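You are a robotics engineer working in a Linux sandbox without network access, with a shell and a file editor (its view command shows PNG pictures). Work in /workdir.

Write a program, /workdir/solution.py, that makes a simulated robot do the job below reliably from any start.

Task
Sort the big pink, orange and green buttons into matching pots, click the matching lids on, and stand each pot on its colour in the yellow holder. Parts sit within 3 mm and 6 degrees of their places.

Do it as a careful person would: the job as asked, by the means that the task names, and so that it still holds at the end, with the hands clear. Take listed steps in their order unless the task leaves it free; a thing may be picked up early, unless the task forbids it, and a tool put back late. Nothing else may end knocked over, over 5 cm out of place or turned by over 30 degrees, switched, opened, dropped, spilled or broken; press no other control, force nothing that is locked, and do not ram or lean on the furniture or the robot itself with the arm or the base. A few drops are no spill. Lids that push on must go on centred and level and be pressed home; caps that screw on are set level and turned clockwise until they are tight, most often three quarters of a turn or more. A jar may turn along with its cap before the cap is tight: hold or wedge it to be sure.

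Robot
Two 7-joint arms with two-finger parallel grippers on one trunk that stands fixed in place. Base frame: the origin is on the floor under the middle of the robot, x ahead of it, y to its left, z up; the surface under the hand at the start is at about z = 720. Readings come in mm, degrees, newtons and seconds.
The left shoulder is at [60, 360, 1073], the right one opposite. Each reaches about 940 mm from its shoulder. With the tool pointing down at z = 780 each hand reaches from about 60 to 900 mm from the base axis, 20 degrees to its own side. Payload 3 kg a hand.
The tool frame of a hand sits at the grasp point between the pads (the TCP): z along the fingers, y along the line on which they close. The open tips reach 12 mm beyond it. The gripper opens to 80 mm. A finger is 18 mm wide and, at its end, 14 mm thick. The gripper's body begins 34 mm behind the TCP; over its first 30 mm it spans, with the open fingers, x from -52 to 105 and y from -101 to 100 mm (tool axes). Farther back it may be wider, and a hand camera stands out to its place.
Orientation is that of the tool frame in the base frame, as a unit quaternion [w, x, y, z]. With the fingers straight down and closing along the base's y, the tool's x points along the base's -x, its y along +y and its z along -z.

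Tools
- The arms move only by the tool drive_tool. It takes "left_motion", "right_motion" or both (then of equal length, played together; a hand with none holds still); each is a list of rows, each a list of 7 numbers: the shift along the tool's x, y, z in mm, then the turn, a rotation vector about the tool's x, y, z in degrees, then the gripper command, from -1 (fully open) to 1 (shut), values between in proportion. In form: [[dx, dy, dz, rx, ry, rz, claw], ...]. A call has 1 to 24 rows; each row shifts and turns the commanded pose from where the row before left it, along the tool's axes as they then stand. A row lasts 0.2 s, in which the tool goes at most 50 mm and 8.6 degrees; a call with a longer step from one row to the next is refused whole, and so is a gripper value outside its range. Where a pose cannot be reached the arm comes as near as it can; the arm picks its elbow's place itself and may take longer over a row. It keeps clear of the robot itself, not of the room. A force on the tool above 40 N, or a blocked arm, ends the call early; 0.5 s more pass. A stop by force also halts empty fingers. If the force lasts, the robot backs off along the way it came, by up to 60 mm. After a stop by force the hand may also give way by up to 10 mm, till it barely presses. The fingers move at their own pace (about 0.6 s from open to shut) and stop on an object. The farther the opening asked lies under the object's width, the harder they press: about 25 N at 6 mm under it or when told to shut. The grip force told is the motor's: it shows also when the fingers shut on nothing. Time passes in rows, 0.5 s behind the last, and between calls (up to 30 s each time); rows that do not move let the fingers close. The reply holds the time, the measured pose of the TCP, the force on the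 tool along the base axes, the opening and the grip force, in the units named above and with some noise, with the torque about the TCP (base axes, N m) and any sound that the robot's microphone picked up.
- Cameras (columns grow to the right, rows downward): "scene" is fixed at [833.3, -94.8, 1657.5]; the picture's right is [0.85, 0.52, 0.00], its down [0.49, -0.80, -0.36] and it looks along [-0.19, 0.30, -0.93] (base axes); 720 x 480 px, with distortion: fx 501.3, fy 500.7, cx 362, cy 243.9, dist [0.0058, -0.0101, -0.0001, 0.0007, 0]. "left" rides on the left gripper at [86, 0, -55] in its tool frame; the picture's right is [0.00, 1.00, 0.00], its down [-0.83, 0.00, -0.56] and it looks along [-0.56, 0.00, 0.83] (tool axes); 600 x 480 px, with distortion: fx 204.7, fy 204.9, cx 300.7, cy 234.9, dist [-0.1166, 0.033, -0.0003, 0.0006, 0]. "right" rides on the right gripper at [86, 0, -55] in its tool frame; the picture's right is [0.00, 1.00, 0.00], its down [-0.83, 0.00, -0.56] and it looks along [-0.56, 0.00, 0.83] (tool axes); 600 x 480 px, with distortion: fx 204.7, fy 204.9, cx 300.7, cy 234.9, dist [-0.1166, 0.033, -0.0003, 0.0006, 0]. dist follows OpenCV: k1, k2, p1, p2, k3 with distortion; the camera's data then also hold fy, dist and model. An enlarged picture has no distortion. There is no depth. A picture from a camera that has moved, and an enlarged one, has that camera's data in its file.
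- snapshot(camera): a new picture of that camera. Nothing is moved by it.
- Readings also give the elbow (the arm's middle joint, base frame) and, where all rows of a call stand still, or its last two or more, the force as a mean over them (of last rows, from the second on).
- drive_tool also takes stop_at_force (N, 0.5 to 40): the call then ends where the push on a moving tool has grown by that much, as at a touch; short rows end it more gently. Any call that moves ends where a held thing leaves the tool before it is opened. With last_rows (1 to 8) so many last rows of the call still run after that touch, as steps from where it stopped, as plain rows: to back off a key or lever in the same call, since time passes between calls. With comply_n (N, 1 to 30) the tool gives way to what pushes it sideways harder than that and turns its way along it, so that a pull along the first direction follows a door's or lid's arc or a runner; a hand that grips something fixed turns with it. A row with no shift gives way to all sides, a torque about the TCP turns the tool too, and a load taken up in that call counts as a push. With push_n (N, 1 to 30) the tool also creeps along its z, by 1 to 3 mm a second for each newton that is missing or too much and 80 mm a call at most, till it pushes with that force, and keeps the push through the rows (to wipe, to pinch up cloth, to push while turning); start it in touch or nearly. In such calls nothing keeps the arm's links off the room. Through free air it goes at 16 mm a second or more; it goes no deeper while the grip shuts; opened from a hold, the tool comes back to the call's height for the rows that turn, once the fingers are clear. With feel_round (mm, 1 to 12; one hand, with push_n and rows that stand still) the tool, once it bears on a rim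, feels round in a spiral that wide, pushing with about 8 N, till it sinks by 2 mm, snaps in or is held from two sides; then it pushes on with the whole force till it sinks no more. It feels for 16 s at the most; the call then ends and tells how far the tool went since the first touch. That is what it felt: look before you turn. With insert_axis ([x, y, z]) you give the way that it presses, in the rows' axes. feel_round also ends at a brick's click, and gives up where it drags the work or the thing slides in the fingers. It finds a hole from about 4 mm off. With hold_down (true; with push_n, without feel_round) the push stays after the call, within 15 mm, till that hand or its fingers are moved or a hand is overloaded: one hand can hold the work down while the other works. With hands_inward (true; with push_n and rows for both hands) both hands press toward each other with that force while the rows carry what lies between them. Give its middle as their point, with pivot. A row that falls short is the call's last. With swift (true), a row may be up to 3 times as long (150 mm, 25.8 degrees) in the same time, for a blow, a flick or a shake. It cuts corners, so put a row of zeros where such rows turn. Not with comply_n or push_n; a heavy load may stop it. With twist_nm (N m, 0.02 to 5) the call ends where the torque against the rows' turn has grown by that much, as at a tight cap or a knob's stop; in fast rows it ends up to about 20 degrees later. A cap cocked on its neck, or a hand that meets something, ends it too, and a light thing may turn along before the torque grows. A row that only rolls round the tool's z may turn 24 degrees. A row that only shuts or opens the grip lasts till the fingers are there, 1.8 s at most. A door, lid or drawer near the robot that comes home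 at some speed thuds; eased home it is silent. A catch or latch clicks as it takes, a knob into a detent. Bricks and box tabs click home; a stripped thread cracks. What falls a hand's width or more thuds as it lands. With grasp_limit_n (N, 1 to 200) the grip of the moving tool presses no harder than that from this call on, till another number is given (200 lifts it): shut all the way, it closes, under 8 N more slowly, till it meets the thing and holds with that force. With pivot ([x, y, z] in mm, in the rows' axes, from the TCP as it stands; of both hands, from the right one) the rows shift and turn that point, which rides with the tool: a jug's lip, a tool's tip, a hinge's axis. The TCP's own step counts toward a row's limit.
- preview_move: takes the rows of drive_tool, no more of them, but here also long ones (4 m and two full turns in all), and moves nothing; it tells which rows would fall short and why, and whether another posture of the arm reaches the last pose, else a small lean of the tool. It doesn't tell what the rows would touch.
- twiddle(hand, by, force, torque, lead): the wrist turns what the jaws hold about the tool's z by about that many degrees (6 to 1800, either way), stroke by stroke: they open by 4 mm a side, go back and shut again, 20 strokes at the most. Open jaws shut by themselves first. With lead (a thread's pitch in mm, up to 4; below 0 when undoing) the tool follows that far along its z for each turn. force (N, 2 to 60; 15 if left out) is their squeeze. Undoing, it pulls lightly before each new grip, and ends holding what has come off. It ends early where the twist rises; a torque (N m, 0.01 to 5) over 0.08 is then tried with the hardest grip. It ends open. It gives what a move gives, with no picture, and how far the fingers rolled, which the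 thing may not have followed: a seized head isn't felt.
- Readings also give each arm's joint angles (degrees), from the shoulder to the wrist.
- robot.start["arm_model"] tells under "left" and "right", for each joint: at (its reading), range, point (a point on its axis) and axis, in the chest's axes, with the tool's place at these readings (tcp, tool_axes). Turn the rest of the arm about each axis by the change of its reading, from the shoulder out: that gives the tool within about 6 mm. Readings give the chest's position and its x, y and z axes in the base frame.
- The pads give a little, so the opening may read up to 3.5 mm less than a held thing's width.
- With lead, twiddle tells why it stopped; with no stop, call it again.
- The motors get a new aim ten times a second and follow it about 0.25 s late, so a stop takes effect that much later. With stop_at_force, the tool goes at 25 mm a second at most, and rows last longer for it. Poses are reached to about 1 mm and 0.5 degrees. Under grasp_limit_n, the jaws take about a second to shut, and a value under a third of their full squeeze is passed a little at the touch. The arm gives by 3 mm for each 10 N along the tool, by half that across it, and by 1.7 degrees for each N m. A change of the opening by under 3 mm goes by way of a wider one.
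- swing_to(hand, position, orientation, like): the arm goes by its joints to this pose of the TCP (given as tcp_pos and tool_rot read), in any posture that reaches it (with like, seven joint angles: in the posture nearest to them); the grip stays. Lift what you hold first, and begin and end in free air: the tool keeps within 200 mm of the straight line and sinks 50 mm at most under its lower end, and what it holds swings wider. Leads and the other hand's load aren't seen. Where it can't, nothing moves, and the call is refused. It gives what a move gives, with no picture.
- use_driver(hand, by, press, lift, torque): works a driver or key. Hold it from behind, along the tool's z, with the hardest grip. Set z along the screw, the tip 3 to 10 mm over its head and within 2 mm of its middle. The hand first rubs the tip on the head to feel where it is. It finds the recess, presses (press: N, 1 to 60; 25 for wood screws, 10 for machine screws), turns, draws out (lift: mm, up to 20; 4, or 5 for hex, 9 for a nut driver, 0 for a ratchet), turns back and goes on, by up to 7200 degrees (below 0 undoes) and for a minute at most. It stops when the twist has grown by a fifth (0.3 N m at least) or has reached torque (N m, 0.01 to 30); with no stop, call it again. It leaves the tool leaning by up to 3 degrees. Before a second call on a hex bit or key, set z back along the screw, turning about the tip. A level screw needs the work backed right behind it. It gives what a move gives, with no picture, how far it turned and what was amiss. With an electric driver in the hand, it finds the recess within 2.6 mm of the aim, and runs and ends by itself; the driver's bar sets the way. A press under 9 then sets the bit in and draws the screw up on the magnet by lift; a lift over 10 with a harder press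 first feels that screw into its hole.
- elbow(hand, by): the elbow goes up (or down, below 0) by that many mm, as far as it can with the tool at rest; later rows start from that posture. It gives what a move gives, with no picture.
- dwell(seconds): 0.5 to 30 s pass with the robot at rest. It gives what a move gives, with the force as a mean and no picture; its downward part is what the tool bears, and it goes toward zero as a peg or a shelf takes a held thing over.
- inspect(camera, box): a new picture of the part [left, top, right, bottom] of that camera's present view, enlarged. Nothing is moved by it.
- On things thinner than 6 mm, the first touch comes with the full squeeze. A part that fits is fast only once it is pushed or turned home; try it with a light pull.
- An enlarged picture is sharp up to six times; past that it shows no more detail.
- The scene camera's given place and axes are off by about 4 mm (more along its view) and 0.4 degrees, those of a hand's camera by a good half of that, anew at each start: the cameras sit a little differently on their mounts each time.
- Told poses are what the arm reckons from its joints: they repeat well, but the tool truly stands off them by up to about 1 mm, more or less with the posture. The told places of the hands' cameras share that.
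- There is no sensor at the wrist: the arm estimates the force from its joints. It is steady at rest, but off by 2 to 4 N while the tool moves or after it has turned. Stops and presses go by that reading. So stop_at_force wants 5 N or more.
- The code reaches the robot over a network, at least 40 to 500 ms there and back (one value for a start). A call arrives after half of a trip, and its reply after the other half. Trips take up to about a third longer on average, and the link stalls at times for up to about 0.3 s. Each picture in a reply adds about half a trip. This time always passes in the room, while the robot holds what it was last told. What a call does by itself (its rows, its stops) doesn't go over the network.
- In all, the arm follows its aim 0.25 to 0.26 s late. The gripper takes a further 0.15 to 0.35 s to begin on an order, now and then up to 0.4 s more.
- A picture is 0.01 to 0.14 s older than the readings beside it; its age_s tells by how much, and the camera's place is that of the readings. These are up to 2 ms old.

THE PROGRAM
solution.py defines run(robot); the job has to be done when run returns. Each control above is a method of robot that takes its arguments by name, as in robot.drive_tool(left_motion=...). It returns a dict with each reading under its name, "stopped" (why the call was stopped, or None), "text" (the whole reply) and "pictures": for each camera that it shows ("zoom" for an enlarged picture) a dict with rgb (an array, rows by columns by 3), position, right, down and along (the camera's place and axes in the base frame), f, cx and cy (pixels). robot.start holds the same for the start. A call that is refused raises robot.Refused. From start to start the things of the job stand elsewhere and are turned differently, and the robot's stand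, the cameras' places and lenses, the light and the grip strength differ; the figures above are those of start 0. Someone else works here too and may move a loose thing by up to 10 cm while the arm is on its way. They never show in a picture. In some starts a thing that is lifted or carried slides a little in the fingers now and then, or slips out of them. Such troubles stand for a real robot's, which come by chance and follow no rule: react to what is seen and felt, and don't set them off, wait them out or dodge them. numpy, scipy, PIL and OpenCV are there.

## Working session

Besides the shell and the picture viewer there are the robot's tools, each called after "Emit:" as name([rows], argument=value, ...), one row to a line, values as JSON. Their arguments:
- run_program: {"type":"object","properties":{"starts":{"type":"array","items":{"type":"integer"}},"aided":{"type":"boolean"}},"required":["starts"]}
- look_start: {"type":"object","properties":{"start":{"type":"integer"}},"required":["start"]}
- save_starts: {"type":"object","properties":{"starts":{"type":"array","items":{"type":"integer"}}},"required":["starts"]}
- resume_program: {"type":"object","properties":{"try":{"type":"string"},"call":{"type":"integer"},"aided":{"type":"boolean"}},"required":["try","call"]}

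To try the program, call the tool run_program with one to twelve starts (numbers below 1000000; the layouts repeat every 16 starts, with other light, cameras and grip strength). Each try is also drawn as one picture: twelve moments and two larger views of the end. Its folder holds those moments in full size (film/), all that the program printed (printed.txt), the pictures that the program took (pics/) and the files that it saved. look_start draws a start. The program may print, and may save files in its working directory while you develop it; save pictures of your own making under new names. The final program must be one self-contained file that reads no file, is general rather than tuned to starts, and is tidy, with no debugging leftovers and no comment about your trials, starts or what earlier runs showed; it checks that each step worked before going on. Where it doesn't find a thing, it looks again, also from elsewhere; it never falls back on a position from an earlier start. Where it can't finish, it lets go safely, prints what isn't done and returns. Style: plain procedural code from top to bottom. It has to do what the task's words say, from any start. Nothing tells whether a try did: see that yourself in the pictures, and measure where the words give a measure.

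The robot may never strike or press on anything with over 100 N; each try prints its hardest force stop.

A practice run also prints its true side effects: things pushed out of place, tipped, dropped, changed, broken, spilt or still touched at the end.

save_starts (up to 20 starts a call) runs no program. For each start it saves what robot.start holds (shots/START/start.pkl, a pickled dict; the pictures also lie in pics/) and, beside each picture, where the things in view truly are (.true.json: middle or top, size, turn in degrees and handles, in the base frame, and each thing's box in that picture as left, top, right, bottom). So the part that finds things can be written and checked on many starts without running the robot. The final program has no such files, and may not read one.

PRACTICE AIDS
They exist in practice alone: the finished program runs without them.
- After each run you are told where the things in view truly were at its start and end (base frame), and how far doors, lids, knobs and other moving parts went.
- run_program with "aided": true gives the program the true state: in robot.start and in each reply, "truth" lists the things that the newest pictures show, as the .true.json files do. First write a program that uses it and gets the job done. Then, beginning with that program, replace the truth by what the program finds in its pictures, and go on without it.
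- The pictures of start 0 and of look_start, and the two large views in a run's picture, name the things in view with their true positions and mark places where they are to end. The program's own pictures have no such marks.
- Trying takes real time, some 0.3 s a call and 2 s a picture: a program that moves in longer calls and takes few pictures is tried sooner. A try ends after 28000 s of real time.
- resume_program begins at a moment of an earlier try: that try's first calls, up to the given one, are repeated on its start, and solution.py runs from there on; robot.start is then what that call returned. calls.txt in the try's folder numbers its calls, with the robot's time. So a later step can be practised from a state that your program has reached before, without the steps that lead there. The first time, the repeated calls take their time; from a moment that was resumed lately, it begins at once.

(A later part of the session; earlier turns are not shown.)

```bash
cd /workdir && ls && cat build.sh && wc -l src/*.py && cat src/a_vision.py
```

```text
build.sh
pics
runs
shots
solution.py
src
start0
tmp
cd /workdir; cat src/a_vision.py src/b_motion.py src/c_task.py > src/whole.py
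if [ "$1" = final ]; then cp src/whole.py solution.py; else cat src/whole.py src/z_debug.py $1 > solution.py; fi
python3 -c "import solution"
  350 src/a_vision.py
  257 src/b_motion.py
  353 src/c_task.py
  960 src/whole.py
   75 src/z_debug.py
 1995 total
"""Sort the coloured buttons into their pots, click the lids on and stand the pots in the holder."""
import itertools

import cv2
import numpy as np
from scipy import ndimage
from scipy.optimize import least_squares
from scipy.spatial.transform import Rotation

TABLE = 720.0
HANDS = ("left", "right")
SIDE = {"left": 1, "right": -1}
COLOURS = ("pink", "orange", "green")
HUES = {"pink": (333, 22), "orange": (24, 12), "green": (145, 35), "yellow": (48, 10)}
# How much red, green and blue count where the edge of each colour is sought.
CONTRAST = {"pink": (0.15, 1, 0.3), "orange": (0.15, 0.5, 1), "green": (1, 0.3, 0.3), "holder": (1, 1, 0.3)}

# A "pot" is open, a "closed" one has its lid on and a "stood" one is in a "hole" of the holder.
RADIUS = {"button": 14.0, "lid": 25.2, "pot": 22.0, "closed": 25.2, "stood": 25.2, "hole": 23.0}
HEIGHT = {"button": 7.5, "lid": 10.0, "pot": 31.0, "closed": 34.0, "stood": 38.0, "hole": 21.0}
HOLDER_SIZE = (202.0, 62.0)
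HOLE_PITCH = 68.0
TRAY_SIZE = (227.0, 167.0)
TRAY_FLOOR = 4.0
LOW, TALL = 15.0, 44.0

# The circles that bound a thing's colour: radius, height, the part that does so (1 facing the
# camera, -1 facing away, 0 all round) and the side that the colour is on (1 inside, -1 outside).
RINGS = {
    "button": [(14.0, 0.6, 1, 1), (14.0, 6.6, -1, 1)],
    "lid": [(25.2, 0.0, 1, 1), (25.2, 9.0, -1, 1)],
    "pot": [(22.0, 2.0, 1, 1), (22.0, 19.6, 1, -1)],
    "closed": [(22.0, 2.0, 1, 1), (25.2, 33.0, -1, 1)],
    "stood": [(25.2, 28.0, 1, 1), (25.2, 37.0, -1, 1)],
    "hole": [(22.9, 20.8, 0, -1)],
}

# The part of the table's plane that is mapped, in square cells.
CELL = 2.0
CORNER = np.array([400.0, -460.0])
GRID = np.stack(np.meshgrid(np.arange(400, 1000, CELL), np.arange(-460, 560, CELL), indexing="ij"), -1)


def unit(v):
    return v / (np.linalg.norm(v, axis=-1, keepdims=True) + 1e-9)


def gap(a, b):
    """Distance seen from above."""
    return np.linalg.norm(np.asarray(a)[..., :2] - np.asarray(b)[..., :2], axis=-1)


# ---------------------------------------------------------------- pictures

def prepare(raw, hand):
    """A picture with its camera's data and, for each colour, how strongly each pixel shows it."""
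    rgb = cv2.GaussianBlur(raw["rgb"].astype(np.float32), (0, 0), 0.7)
    some = rgb[::4, ::4].reshape(-1, 3) + 1
    pale = some[some.min(1) > 0.65 * some.max(1)]
    white = np.median(pale[pale.sum(1) >= np.median(pale.sum(1))], axis=0) if len(pale) else np.full(3, 170.0)
    rgb = (rgb / white).astype(np.float32)
    hue, saturation, value = cv2.split(cv2.cvtColor(rgb, cv2.COLOR_RGB2HSV))
    chroma = saturation * value
    vivid = np.clip((chroma / (value + 0.12) - 0.14) / 0.4, 0, 1)
    pic = {"hand": hand, "rgb": rgb, "eye": np.array(raw["position"], float),
           "axes": np.array([raw["right"], raw["down"], raw["along"]], float),
           "focal": np.array([raw["f"], raw.get("fy", raw["f"])]), "centre": np.array([raw["cx"], raw["cy"]]),
           "dist": np.array(raw.get("dist", np.zeros(5)), float), "usable": np.ones_like(hue)}
    for colour, (middle, width) in HUES.items():
        off = np.abs((hue - middle + 180) % 360 - 180)
        pic[colour] = vivid * np.clip((width - off) / 6 + 0.5, 0, 1)
    pic["holder"] = chroma * np.clip((hue - 30) / 14, 0, 1) * np.clip((75 - hue) / 15, 0, 1) * 2
    return pic


def remount(pic, mount):
    """The picture with its camera shifted and turned, in its own axes, by mount."""
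    turn = Rotation.from_rotvec(mount[3:], degrees=True).as_matrix()
    return {**pic, "eye": pic["eye"] + mount[:3] @ pic["axes"], "axes": turn.T @ pic["axes"]}


def project(pic, points):
    local = (points - pic["eye"]) @ pic["axes"].T
    x, y = np.moveaxis(np.clip(local[..., :2] / np.maximum(local[..., 2:], 1), -9, 9), -1, 0)
    k1, k2, p1, p2, k3 = pic["dist"]
    r = x * x + y * y
    bent = [x * k + 2 * p1 * x * y + p2 * (r + 2 * x * x), y * k + p1 * (r + 2 * y * y) + 2 * p2 * x * y]
    return np.stack(bent, -1) * pic["focal"] + pic["centre"]


def back_project(pic, pixels, z):
    """The points at height z that these pixels show."""
    flat = (np.asarray(pixels, float).reshape(-1, 1, 2) - pic["centre"]) / pic["focal"]
    flat = cv2.undistortPointsIter(flat, np.eye(3), pic["dist"], None, None, (cv2.TERM_CRITERIA_COUNT, 20, 0))
    rays = flat[:, 0] @ pic["axes"][:2] + pic["axes"][2]
    return pic["eye"] + rays * ((z - pic["eye"][2]) / np.minimum(rays[:, 2], -1e-3))[:, None]


def sample(image, pixels):
    where = np.clip(pixels, -9, 9999).astype(np.float32).reshape(-1, pixels.shape[-2], 2)
    return cv2.remap(image, where, None, cv2.INTER_LINEAR).reshape(pixels.shape[:-1] + image.shape[2:])


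def slant(pic, points):
    """How far from straight down the camera sees these points, in degrees."""
    return np.degrees(np.arctan2(gap(points, pic["eye"]), pic["eye"][2] - points[..., 2]))


# ---------------------------------------------------------------- round things

def placed(local, pose):
    """A pose is the middle of a thing's foot and its tilt about x and y."""
    return local @ Rotation.from_rotvec([pose[3], pose[4], 0], degrees=True).as_matrix().T + pose[:3]


def outline(pic, kind, pose):
    """The points of a thing that bound its colour in a picture, their pixels and the way out of the colour."""
    angles = np.linspace(0, 2 * np.pi, 60, endpoint=False)
    out = np.stack([np.cos(angles), np.sin(angles), 0 * angles], 1)
    points, tangents = [], []
    for radius, height, part, inside in RINGS[kind]:
        ring = out * radius + [0, 0, height]
        facing = ((placed(out, pose) - pose[:3]) * unit(pic["eye"] - placed(ring, pose))).sum(1)
        keep = part * facing >= (0.18 if part == 1 and kind in ("pot", "closed") else 0)
        points.append(ring[keep])
        tangents.append(np.cross([0, 0, inside], out[keep]))
    points, tangents = np.vstack(points), np.vstack(tangents)
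    pixels = project(pic, placed(points, pose))
    along = unit(project(pic, placed(points + 0.1 * tangents, pose)) - pixels)
    return points, pixels, np.stack([-along[:, 1], along[:, 0]], 1)


def trace(pic, kind, colour, pose, reach):
    """Where the colour ends within reach (mm) of each point of the outline; None if it is out of view."""
    points, pixels, normals = outline(pic, kind, pose)
    if len(points) < 30:
        return None
    shown = sample(pic["usable"], pixels) > 0.99
    if shown.mean() < 0.8:
        return None
    points, pixels, normals = points[shown], pixels[shown], normals[shown]
    scale = pic["focal"][0] / max((pose[:3] - pic["eye"]) @ pic["axes"][2], 20)
    steps = np.arange(-np.ceil(reach * scale) - 3, np.ceil(reach * scale) + 3.1, 0.25)
    lines = pixels[:, None] + steps[:, None] * normals[:, None]
    layer = "holder" if kind == "hole" else colour
    tint = sample(pic[layer], lines)
    fall = -ndimage.gaussian_filter1d(tint, 10, order=1, mode="nearest") * 25
    light = sample(pic["rgb"], lines) ** 2.2 * CONTRAST[layer]
    change = np.linalg.norm(ndimage.gaussian_filter1d(light, 2, axis=1, order=1, mode="nearest"), axis=2)
    offset = steps[(change * np.clip(1.4 * fall / (fall.max(1, keepdims=True) + 1e-3), 0, 1)).argmax(1)]
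    return {"points": points, "normals": normals / scale, "found": pixels + offset[:, None] * normals,
            "clear": (fall.max(1) > 0.12) & (np.abs(offset) < steps[-1])}


def misfit(pic, edge, pose):
    return ((project(pic, placed(edge["points"], pose)) - edge["found"]) * edge["normals"]).sum(1)


def match(pic, kind, colour, pose, within=1.2):
    """The share of the outline that the picture bears out; NaN if it is out of view."""
    edge = trace(pic, kind, colour, pose, 2 * within)
    return np.nan if edge is None else np.mean(edge["clear"] & (np.abs(misfit(pic, edge, pose)) < within))


def fit(pics, kind, colour, pose, free=(0, 1), reaches=(6, 4, 2, 1.5)):
    """Move the free parts of a pose till the outline lies on the edge of the colour."""
    pose, free = np.array(pose, float), list(free)
    for reach in reaches:
        slopes, errors = [np.eye(len(free)) * 0.1], [np.zeros(len(free))]
        for pic in pics:
            edge = trace(pic, kind, colour, pose, reach)
            if edge is not None:
                error = misfit(pic, edge, pose)
                slope = [(misfit(pic, edge, pose + 0.1 * np.eye(5)[i]) - error) / 0.1 for i in free]
                slopes.append(np.transpose(slope)[edge["clear"]])
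                errors.append(error[edge["clear"]])
        slopes, errors, step = np.vstack(slopes), np.concatenate(errors), np.zeros(len(free))
        for spread in reach * np.array([2, 0.5, 0.3, 0.3]):
            weight = 1 / np.hypot(1, (errors + slopes @ step) / spread)
            step = np.linalg.lstsq(slopes * weight[:, None], -errors * weight, rcond=None)[0]
        pose[free] += step
    return pose


def candidates(pics, kind, colour):
    """Places for which the edges of the colour vote as the middle of such a thing."""
    votes = np.zeros(GRID.shape[:2], np.float32)
    for pic in pics:
        mask = (pic[colour] * pic["usable"] > 0.4).astype(np.uint8)
        loops = [c[:, 0].astype(float) for c in cv2.findContours(mask, cv2.RETR_EXTERNAL, cv2.CHAIN_APPROX_NONE)[0]]
        loops = [ndimage.gaussian_filter1d(c, 2, axis=0, mode="wrap") for c in loops if len(c) > 30]
        if not loops:
            continue
        for radius, height, part, inside in RINGS[kind]:
            here = back_project(pic, np.vstack(loops), TABLE + 1 + height)
            ahead = back_project(pic, np.vstack([np.roll(c, -1, 0) for c in loops]), TABLE + 1 + height) - here
            out = unit(np.cross(ahead, [0, 0, inside]))
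            cells = np.rint(((here - radius * out)[:, :2] - CORNER) / CELL).astype(int)
            keep = (part * ((pic["eye"] - here) * out).sum(1) >= 0) & (slant(pic, here) < 55)
            keep &= ((cells >= 0) & (cells < votes.shape)).all(1)
            np.add.at(votes, tuple(cells[keep].T), np.linalg.norm(ahead[keep], axis=1) / (2 * np.pi * radius))
    votes = ndimage.gaussian_filter(votes, 1.5) * 14
    peaks = (votes == ndimage.maximum_filter(votes, 11)) & (votes > 0.15 * np.sqrt(len(pics)))
    return [np.array([x, y, TABLE, 0, 0]) for x, y in GRID[peaks]]


def views_of(pics, pose):
    return [pic for pic in pics if slant(pic, pose[:3]) < 56]


def examine(pics, kind, colour, pose, within):
    """Fit a thing to all pictures that show its place, and score how well they bear it out."""
    views = views_of(pics, pose)
    pose = fit(views, kind, colour, pose, free=(0, 1, 2))
    shares = np.array([match(pic, kind, colour, pose, within) for pic in views])
    shares = np.sort(shares[~np.isnan(shares)])
    score = shares[len(shares) // 3:].mean() if len(shares) >= 2 else 0
    return {"kind": kind, "colour": colour, "pose": pose, "score": score}


def find_things(pics, within=1.2, least=0.65):
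    """The buttons, lids and pots in these pictures; the best match wins a place."""
    found = [examine(pics, kind, colour, pose, within)
             for kind in ("button", "lid", "pot", "closed") for colour in COLOURS
             for pose in candidates(pics, kind, colour)]
    things = []
    for thing in sorted(found, key=lambda t: -t["score"]):
        if thing["score"] > least and all(gap(thing["pose"], t["pose"]) > 20 for t in things):
            things.append(thing)
    return things


def from_above(pics, name, z, steepest=56):
    """Each picture's layer of that name, laid on the grid at height z; NaN where it does not see."""
    plane = np.dstack([GRID, np.full(GRID.shape[:2], z)])
    layers = []
    for pic in pics:
        pixels = project(pic, plane)
        shown = (sample(pic["usable"], pixels) > 0.99) & (slant(pic, plane) < steepest)
        layers.append(np.where(shown, sample(pic[name], pixels), np.nan))
    return np.array(layers)


def find_holes(pics, within=1.2):
    """The holder's three holes, each with the colour of its floor; empty if they are not seen."""
    layers = from_above(pics, "yellow", TABLE + HEIGHT["hole"])
    mask = (layers > 0.6).sum(0) > 0.6 * np.maximum((layers >= 0).sum(0), 2)
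    for loop in cv2.findContours(mask.astype(np.uint8), cv2.RETR_EXTERNAL, cv2.CHAIN_APPROX_NONE)[0]:
        middle, size, angle = cv2.minAreaRect((loop[:, 0, ::-1] * CELL + CORNER).astype(np.float32))
        if np.abs(np.sort(size)[::-1] - HOLDER_SIZE).max() > 20:
            continue
        angle = np.radians(angle + 90 * (size[0] < size[1]))
        step = HOLE_PITCH * np.array([np.cos(angle), np.sin(angle), 0, 0, 0])
        poses = [np.array([*middle, TABLE, 0, 0]) + i * step for i in (-1, 0, 1)]
        poses = [fit(views_of(pics, pose), "hole", None, pose, reaches=(10, 8)) for pose in poses]
        holes = [examine(pics, "hole", None, pose, within) for pose in poses]
        tints = [{c: sum(sample(pic[c], project(pic, hole["pose"][None, :3] + [0, 0, 8]))[0]
                         for pic in views_of(pics, hole["pose"])) for c in COLOURS} for hole in holes]
        order = max(itertools.permutations(COLOURS), key=lambda cs: sum(t[c] for t, c in zip(tints, cs)))
        return [{**hole, "colour": colour} for hole, colour in zip(holes, order)]
    return []


def calibrate(pics, things):
    """How each hand's camera sits on its mount: so that all its views of each thing agree."""
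    sightings = []
    for pic in pics:
        rows = []
        for i, thing in enumerate(things):
            if slant(pic, thing["pose"][:3]) < 56:
                pose = fit([pic], thing["kind"], thing["colour"], thing["pose"])
                if match(pic, thing["kind"], thing["colour"], pose) > 0.8:
                    rise = np.mean([ring[1] for ring in RINGS[thing["kind"]]])
                    rows.append([i, rise, *project(pic, pose[:3] + [0, 0, rise])])
        if rows:
            sightings.append((pic, np.array(rows)))
    on_table = np.array([thing["kind"] != "button" for thing in things])

    def errors(values):
        mounts, places = values[:12].reshape(2, 6), values[12:].reshape(-1, 3)
        out = [(mounts / [2, 2, 2, 0.3, 0.3, 0.3]).ravel(), (places[:, 2] - TABLE) * np.where(on_table, 1, 0.05)]
        for pic, rows in sightings:
            points = places[rows[:, 0].astype(int)] + rows[:, 1:2] * [0, 0, 1]
            out.append((project(remount(pic, mounts[HANDS.index(pic["hand"])]), points) - rows[:, 2:]).ravel() / 0.5)
        return np.concatenate(out)

    start = np.concatenate([np.zeros(12)] + [thing["pose"][:3] for thing in things])
    return dict(zip(HANDS, least_squares(errors, start, loss="soft_l1").x[:12].reshape(2, 6)))


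def disc(radius):
    size = 2 * int(radius / CELL) + 1
    return cv2.getStructuringElement(cv2.MORPH_ELLIPSE, (size, size))


def lookup(layer, points, order=1):
    """A map's values under these points."""
    cells = np.moveaxis((np.asarray(points)[..., :2] - CORNER) / CELL, -1, 0)
    return ndimage.map_coordinates(layer, cells, order=order, mode="nearest")


def outside_box(points, middle, angle, size, rounding):
    """How far points lie outside a rectangle with rounded corners; below 0 inside it."""
    axes = np.array([[np.cos(angle), -np.sin(angle)], [np.sin(angle), np.cos(angle)]])
    over = np.abs((points - middle[:2]) @ axes) - np.array(size) / 2 + rounding
    return np.linalg.norm(np.maximum(over, 0), axis=-1) + np.minimum(over.max(-1), 0) - rounding


def find_tray(marks):
    """How far each cell lies outside the rim of the clear tray."""
    patch = GRID[:151, :151] - GRID[75, 75]
    padded = np.pad(marks, 75).astype(np.float32)
    best = []
    for angle in np.radians(np.arange(0, 180, 1.0)):
        rim = np.exp(-(outside_box(patch, np.zeros(2), angle, TRAY_SIZE, 15) / 2.5) ** 2).astype(np.float32)
        scores = cv2.matchTemplate(padded, rim / rim.sum(), cv2.TM_CCORR)
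        best.append((scores.max(), angle, *GRID.reshape(-1, 2)[scores.argmax()]))
    score, angle, *middle = max(best)
    return outside_box(GRID, np.array(middle), angle, TRAY_SIZE, 15) + (0 if score > 0.5 else np.inf)


def map_clutter(pics, things):
    """How high the other things stand: rims and edges count as low, anything solid as tall."""
    marked = []
    for pic in pics:
        grey = cv2.GaussianBlur(np.log(pic["rgb"].min(2) * 0.3 + pic["rgb"].mean(2) * 0.7 + 0.1), (0, 0), 0.8)
        edges = np.hypot(*np.gradient(grey - cv2.GaussianBlur(grey, (0, 0), 2.5)))
        faint = np.maximum(max(0.0055, 3.5 * np.quantile(edges, 0.25)), 0.3 * cv2.dilate(edges, np.ones((11, 11))))
        marked.append({**pic, "marks": np.maximum(edges / faint, 2 * (pic["rgb"].min(2) < 0.3)).astype(np.float32)})
    layers = from_above(marked, "marks", TABLE + LOW - 2, 60)
    marks = (layers > 1).sum(0) / np.maximum((layers >= 0).sum(0), 1)
    taken = cv2.morphologyEx((marks > 0.55).astype(np.uint8), cv2.MORPH_CLOSE, disc(4))
    for thing in things:
        taken[gap(GRID, thing["pose"]) < RADIUS[thing["kind"]] + 8] = 0
    holder = outside_holder(things, GRID)
    taken[holder < 8] = 0
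    tray = find_tray(marks)
    taken[np.abs(tray) < 11] = 0
    labels, sizes = cv2.connectedComponentsWithStats(taken)[1:3]
    taken[sizes[labels, cv2.CC_STAT_AREA] < 12] = 0
    solid = cv2.dilate(cv2.erode(cv2.morphologyEx(taken, cv2.MORPH_CLOSE, disc(8)), disc(8)), disc(10))
    heights = np.where(solid, TALL, LOW * ((taken > 0) | (np.abs(tray + 1) < 3)))
    return np.where(holder < 0, HEIGHT["hole"], heights), tray


def outside_holder(things, points):
    holes = [thing["pose"][:2] for thing in things if thing["kind"] == "hole"]
    along = holes[2] - holes[0]
    return outside_box(points, holes[1], np.arctan2(along[1], along[0]), HOLDER_SIZE, 1)
```

```bash
cd /workdir && cat src/b_motion.py
```

```text
# ---------------------------------------------------------------- moving the arms
# An aim is the place of the TCP, the heading (the way that the hand's camera faces) and the lean
# of the fingertips toward that heading. Leaning outward lengthens an arm's reach.

SHOULDER = {hand: np.array([60.0, 360.0 * SIDE[hand], 1073.0]) for hand in HANDS}
WRIST_BEHIND, WRIST_ASIDE, ARM_SPAN = 207.0, 88.0, 714.0
TIP = 12.0
SAFE_Z = TABLE + TALL + 24
ROW_TIME = 0.2


def tool_turn(aims):
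    aims = np.asarray(aims)
    return Rotation.from_euler("ZY", np.stack([aims[..., 3], 180 - aims[..., 4]], -1), degrees=True)


def bearing(hand, places):
    out = np.asarray(places)[..., :2] - SHOULDER[hand][:2]
    return np.degrees(np.arctan2(out[..., 1], out[..., 0]))


def stretch(hand, aims):
    """How far the wrist is from the shoulder at these aims."""
    axis = tool_turn(aims).apply([0, 0, 1])
    out = aims[..., :3] - WRIST_BEHIND * axis - SHOULDER[hand]
    return np.hypot((out * axis).sum(-1), np.linalg.norm(np.cross(out, axis), axis=-1) - WRIST_ASIDE)


def within_reach(hand, aim):
    aim = np.array(aim, float)
    while stretch(hand, aim) > ARM_SPAN + 2:
        aim[:2] -= unit(aim[:2] - SHOULDER[hand][:2])
    return aim


def at_height(aim, z):
    return np.array([aim[0], aim[1], z, aim[3], aim[4]])


def measured(world, hand):
    w, x, y, z = world["reply"][hand + "_tool_rot"]
    return np.array(world["reply"][hand + "_tcp_pos"], float), Rotation.from_quat([x, y, z, w])


def aim_of(world, hand):
    """The commanded pose as an aim, its heading counted the way the wrist has come."""
    at, (x, y, z) = world[hand]["at"], world[hand]["turn"].as_matrix().T
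    ahead = bearing(hand, at)
    twist = ((np.degrees(np.arctan2(-y[0], y[1])) - ahead) * SIDE[hand] + 225) % 360 - 225
    return np.array([*at, ahead + twist * SIDE[hand], np.degrees(np.arctan2(-x[2], -z[2]))])


def miss(world, hand):
    """How far the tool is from its commanded pose, in mm and in degrees."""
    at, turn = measured(world, hand)
    return np.linalg.norm(at - world[hand]["at"]), np.degrees((turn.inv() * world[hand]["turn"]).magnitude())


def resume_from_reading(world, hand):
    world[hand]["at"], world[hand]["turn"] = measured(world, hand)


def drive(world, steps, **options):
    """One call: each hand makes its steps (shift and turn) with its present opening."""
    motions = {hand + "_motion": [[*map(float, step), 1 - world[hand]["opening"] / 40] for step in steps[hand]]
               for hand in steps}
    world["reply"] = world["robot"].drive_tool(**motions, **options)
    world["heard"] += str(world["reply"].get("heard", ""))
    return not world["reply"]["stopped"]


def follow(world, paths, **options):
    """Drive the hands through their lists of aims, one to a row; False if they stop or fall short."""
    count = max(len(path) for path in paths.values())
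    for first in range(0, count, 24):
        steps = {hand: [] for hand in paths}
        for hand, path in paths.items():
            arm = world[hand]
            for aim in (path + path[-1:] * (count - len(path)))[first:first + 24]:
                back, turn = arm["turn"].inv(), tool_turn(aim)
                steps[hand].append([*back.apply(aim[:3] - arm["at"]), *(back * turn).as_rotvec(degrees=True)])
                arm["at"], arm["turn"] = aim[:3], turn
        if not drive(world, steps, **options) or max(max(miss(world, hand)) for hand in paths) > 5:
            for hand in paths:
                resume_from_reading(world, hand)
            return False
    return True


def path_to(world, hand, goals, speed):
    path = [aim_of(world, hand)]
    for goal in goals:
        change = goal - path[-1]
        rows = max(1, np.linalg.norm(change[:3]) / (speed * ROW_TIME), np.hypot(*change[3:]) / 7.2)
        path += list(np.linspace(path[-1], goal, int(np.ceil(rows)) + 1)[1:])
    return [within_reach(hand, aim) for aim in path[1:]]


def move(world, hand, *goals, speed=200, **options):
    """Go through these aims in straight lines and come to rest."""
    path = path_to(world, hand, goals, speed)
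    return follow(world, {hand: path + path[-1:]}, **options)


def settle(world, hand, aim, within):
    """Take up what the tool stands off an aim that it has gone to."""
    for _ in range(3):
        shift, turn = miss(world, hand)
        if shift < within and turn < 0.6:
            return
        resume_from_reading(world, hand)
        move(world, hand, aim)


def set_opening(world, hand, opening):
    world[hand]["opening"] = opening
    drive(world, {hand: [np.zeros(6)]})


def rise(world, hand, z=SAFE_Z):
    aim = aim_of(world, hand)
    return aim[2] > z - 1 or move(world, hand, at_height(aim, min(aim[2] + 6, z)), at_height(aim, z), speed=100)


def park(world, hand):
    aim = np.array([500, 420 * SIDE[hand], TABLE + 200, 0, 0])
    if gap(aim_of(world, hand), aim) > 20:
        rise(world, hand, SAFE_Z + 30)
        move(world, hand, aim)


def holding(world, hand):
    thing = world[hand]["held"]
    return thing is not None and -5 < world["reply"][hand + "_gripper_width"] - 2 * RADIUS[thing["kind"]] < 2


def note_grip(world, hand, pose):
    """Keep where the held thing sits in the tool's frame."""
    at, turn = measured(world, hand)
    world[hand]["foot"] = turn.inv().apply(pose[:3] - at)
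    world[hand]["axis"] = turn.inv().apply(placed(np.array([0, 0, 1.0]), pose) - pose[:3])


def held_pose(arm, at, turn):
    axis = turn.apply(arm["axis"])
    tilt = unit(np.cross([0, 0, 1], axis)) * np.degrees(np.arccos(np.clip(axis[2], -1, 1)))
    return np.array([*(at + turn.apply(arm["foot"])), *tilt[:2]])


# ---------------------------------------------------------------- looking

FINGER_ROW = 285


def shell(kind, pose, spare=0.0):
    """Points round the foot and the top of a thing."""
    angles = np.linspace(0, 2 * np.pi, 24, endpoint=False)
    ring = (RADIUS[kind] + spare) * np.stack([np.cos(angles), np.sin(angles), 0 * angles], 1)
    return placed(np.vstack([ring, ring + [0, 0, HEIGHT[kind]]]), pose)


def camera_at(world, hand, at, turn):
    """The data of a hand's camera for this pose of the tool."""
    lens = world[hand]["lens"]
    return remount({**lens, "eye": at + turn.apply(lens["eye"]), "axes": turn.apply(lens["axes"])}, world["mounts"][hand])


def wide_picture(world, hand):
    pic = prepare(world["robot"].snapshot(camera=hand)["pictures"][hand], hand)
    pic["usable"][FINGER_ROW:] = 0
    return remount(pic, world["mounts"][hand])


def close_picture(world, hand, points):
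    """An enlarged picture that shows these points."""
    pixels = project(camera_at(world, hand, *measured(world, hand)), points)
    size = world[hand]["lens"]["size"]
    half = size * np.clip((np.ptp(pixels, axis=0) / size).max(), 0.25, 0.9) / 2
    middle = np.clip((pixels.min(0) + pixels.max(0)) / 2, half, size - half)
    box = np.rint([*(middle - half), *(middle + half)]).astype(int).tolist()
    return remount(prepare(world["robot"].inspect(camera=hand, box=box)["pictures"]["zoom"], hand), world["mounts"][hand])


def viewpoint(world, hand, aim, thing):
    """The aim nearest to this one from which a thing shows well, past the fingers and what they hold."""
    arm, turn = world[hand], tool_turn(aim)
    camera = camera_at(world, hand, aim[:3], turn)
    shifts = np.array(list(itertools.product(range(-80, 81, 8), range(-80, 81, 8), range(0, 61, 10))), float)
    points = shell(thing["kind"], thing["pose"], 4)
    if thing["kind"] == "pot":
        points = placed(outline(camera, "pot", thing["pose"])[0] * 1.15, thing["pose"])
        points = np.vstack([points, thing["pose"][:3] + [0, 0, HEIGHT["pot"]]])
    free = np.ones(arm["lens"]["size"][::-1], np.float32)
    free[FINGER_ROW:] = 0
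    if arm["held"]:
        hidden = project(camera, shell(arm["held"]["kind"], held_pose(arm, aim[:3], turn), 2))
        cv2.fillConvexPoly(free, cv2.convexHull(hidden.astype(np.int32)), 0)
    cost = np.linalg.norm(shifts * [1, 1, 1.5], axis=1)
    cost += 3000 * (1 - sample(free, project(camera, points - shifts[:, None]))).mean(1)
    cost += 50 * np.maximum(stretch(hand, aim + np.pad(shifts, ((0, 0), (0, 2)))) - ARM_SPAN, 0)
    if thing["kind"] != "hole":
        cost += 20 * np.maximum(30 - slant(camera, thing["pose"][:3] - shifts), 0)
    return aim + np.pad(shifts[cost.argmin()], (0, 2))


def locate(pic, thing):
    """Bring a thing's place up to date from a close picture; False if it is not about where it was."""
    pose = fit([pic], thing["kind"], thing["colour"], thing["pose"], reaches=(7, 5, 3, 1.5, 1))
    if not match(pic, thing["kind"], thing["colour"], pose) > 0.6:
        return False
    thing["pose"] = pose
    return True


def select(world, kind, colour=None):
    return [t for t in world["things"] if t["kind"] == kind and colour in (None, t["colour"])]


def sweep(world):
    """Pictures of the whole work place from both hands; each sweep stands a little elsewhere."""
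    shift = (0, 1, -1)[world["sweeps"] % 3]
    world["sweeps"] += 1
    pics = []
    for hand in HANDS:
        rise(world, hand, SAFE_Z + 30)
    for x, twist, ys in ((580, 0, (380, 220, 60)), (680, -90, (0, 160, 320)), (760, -180, (380, 220, 60))):
        for pair in zip(ys, ys[::-1]):
            aims = {hand: np.array([x + 10 * shift, y * SIDE[hand] + 25 * shift, TABLE + 170 + 12 * shift,
                                    twist * SIDE[hand], 0]) for hand, y in zip(HANDS, pair)}
            paths = {hand: path_to(world, hand, [aims[hand]], 220) for hand in HANDS}
            follow(world, {hand: path + path[-1:] for hand, path in paths.items()})
            pics += [wide_picture(world, hand) for hand in HANDS]
    return pics


def survey(world):
    """Find everything anew; False if the holder is not seen."""
    pics = sweep(world)
    if not world["things"]:
        mounts = calibrate(pics, find_things(pics, 3) + find_holes(pics, 3))
        pics = [remount(pic, mounts[pic["hand"]]) for pic in pics]
        world["mounts"] = {hand: world["mounts"][hand] + mounts[hand] for hand in HANDS}
    holes, things = find_holes(pics), find_things(pics)
    if not holes:
        return False
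    stood = [examine(pics, "stood", hole["colour"], hole["pose"], 1.2) for hole in holes]
    stood = [pot for pot, hole in zip(stood, holes) if pot["score"] > 0.5 and np.linalg.norm(pot["pose"] - hole["pose"]) < 4]
    vessels = stood + [t for t in things if t["kind"] == "pot"]
    things = [t for t in things if not any(v is not t and v["colour"] == t["colour"] and gap(v["pose"], t["pose"]) < 12 for v in vessels)]
    world["things"] = things + stood + holes
    world["clutter"], world["tray"] = map_clutter(pics, world["things"])
    world["places"] += [thing["pose"][:2] for thing in world["things"]]
    hull = cv2.convexHull(np.rint((np.array(world["places"]) - CORNER) / CELL).astype(np.int32)[:, ::-1].copy())
    world["table"] = cv2.fillConvexPoly(np.zeros(GRID.shape[:2], np.uint8), hull, 1)
    return True
```

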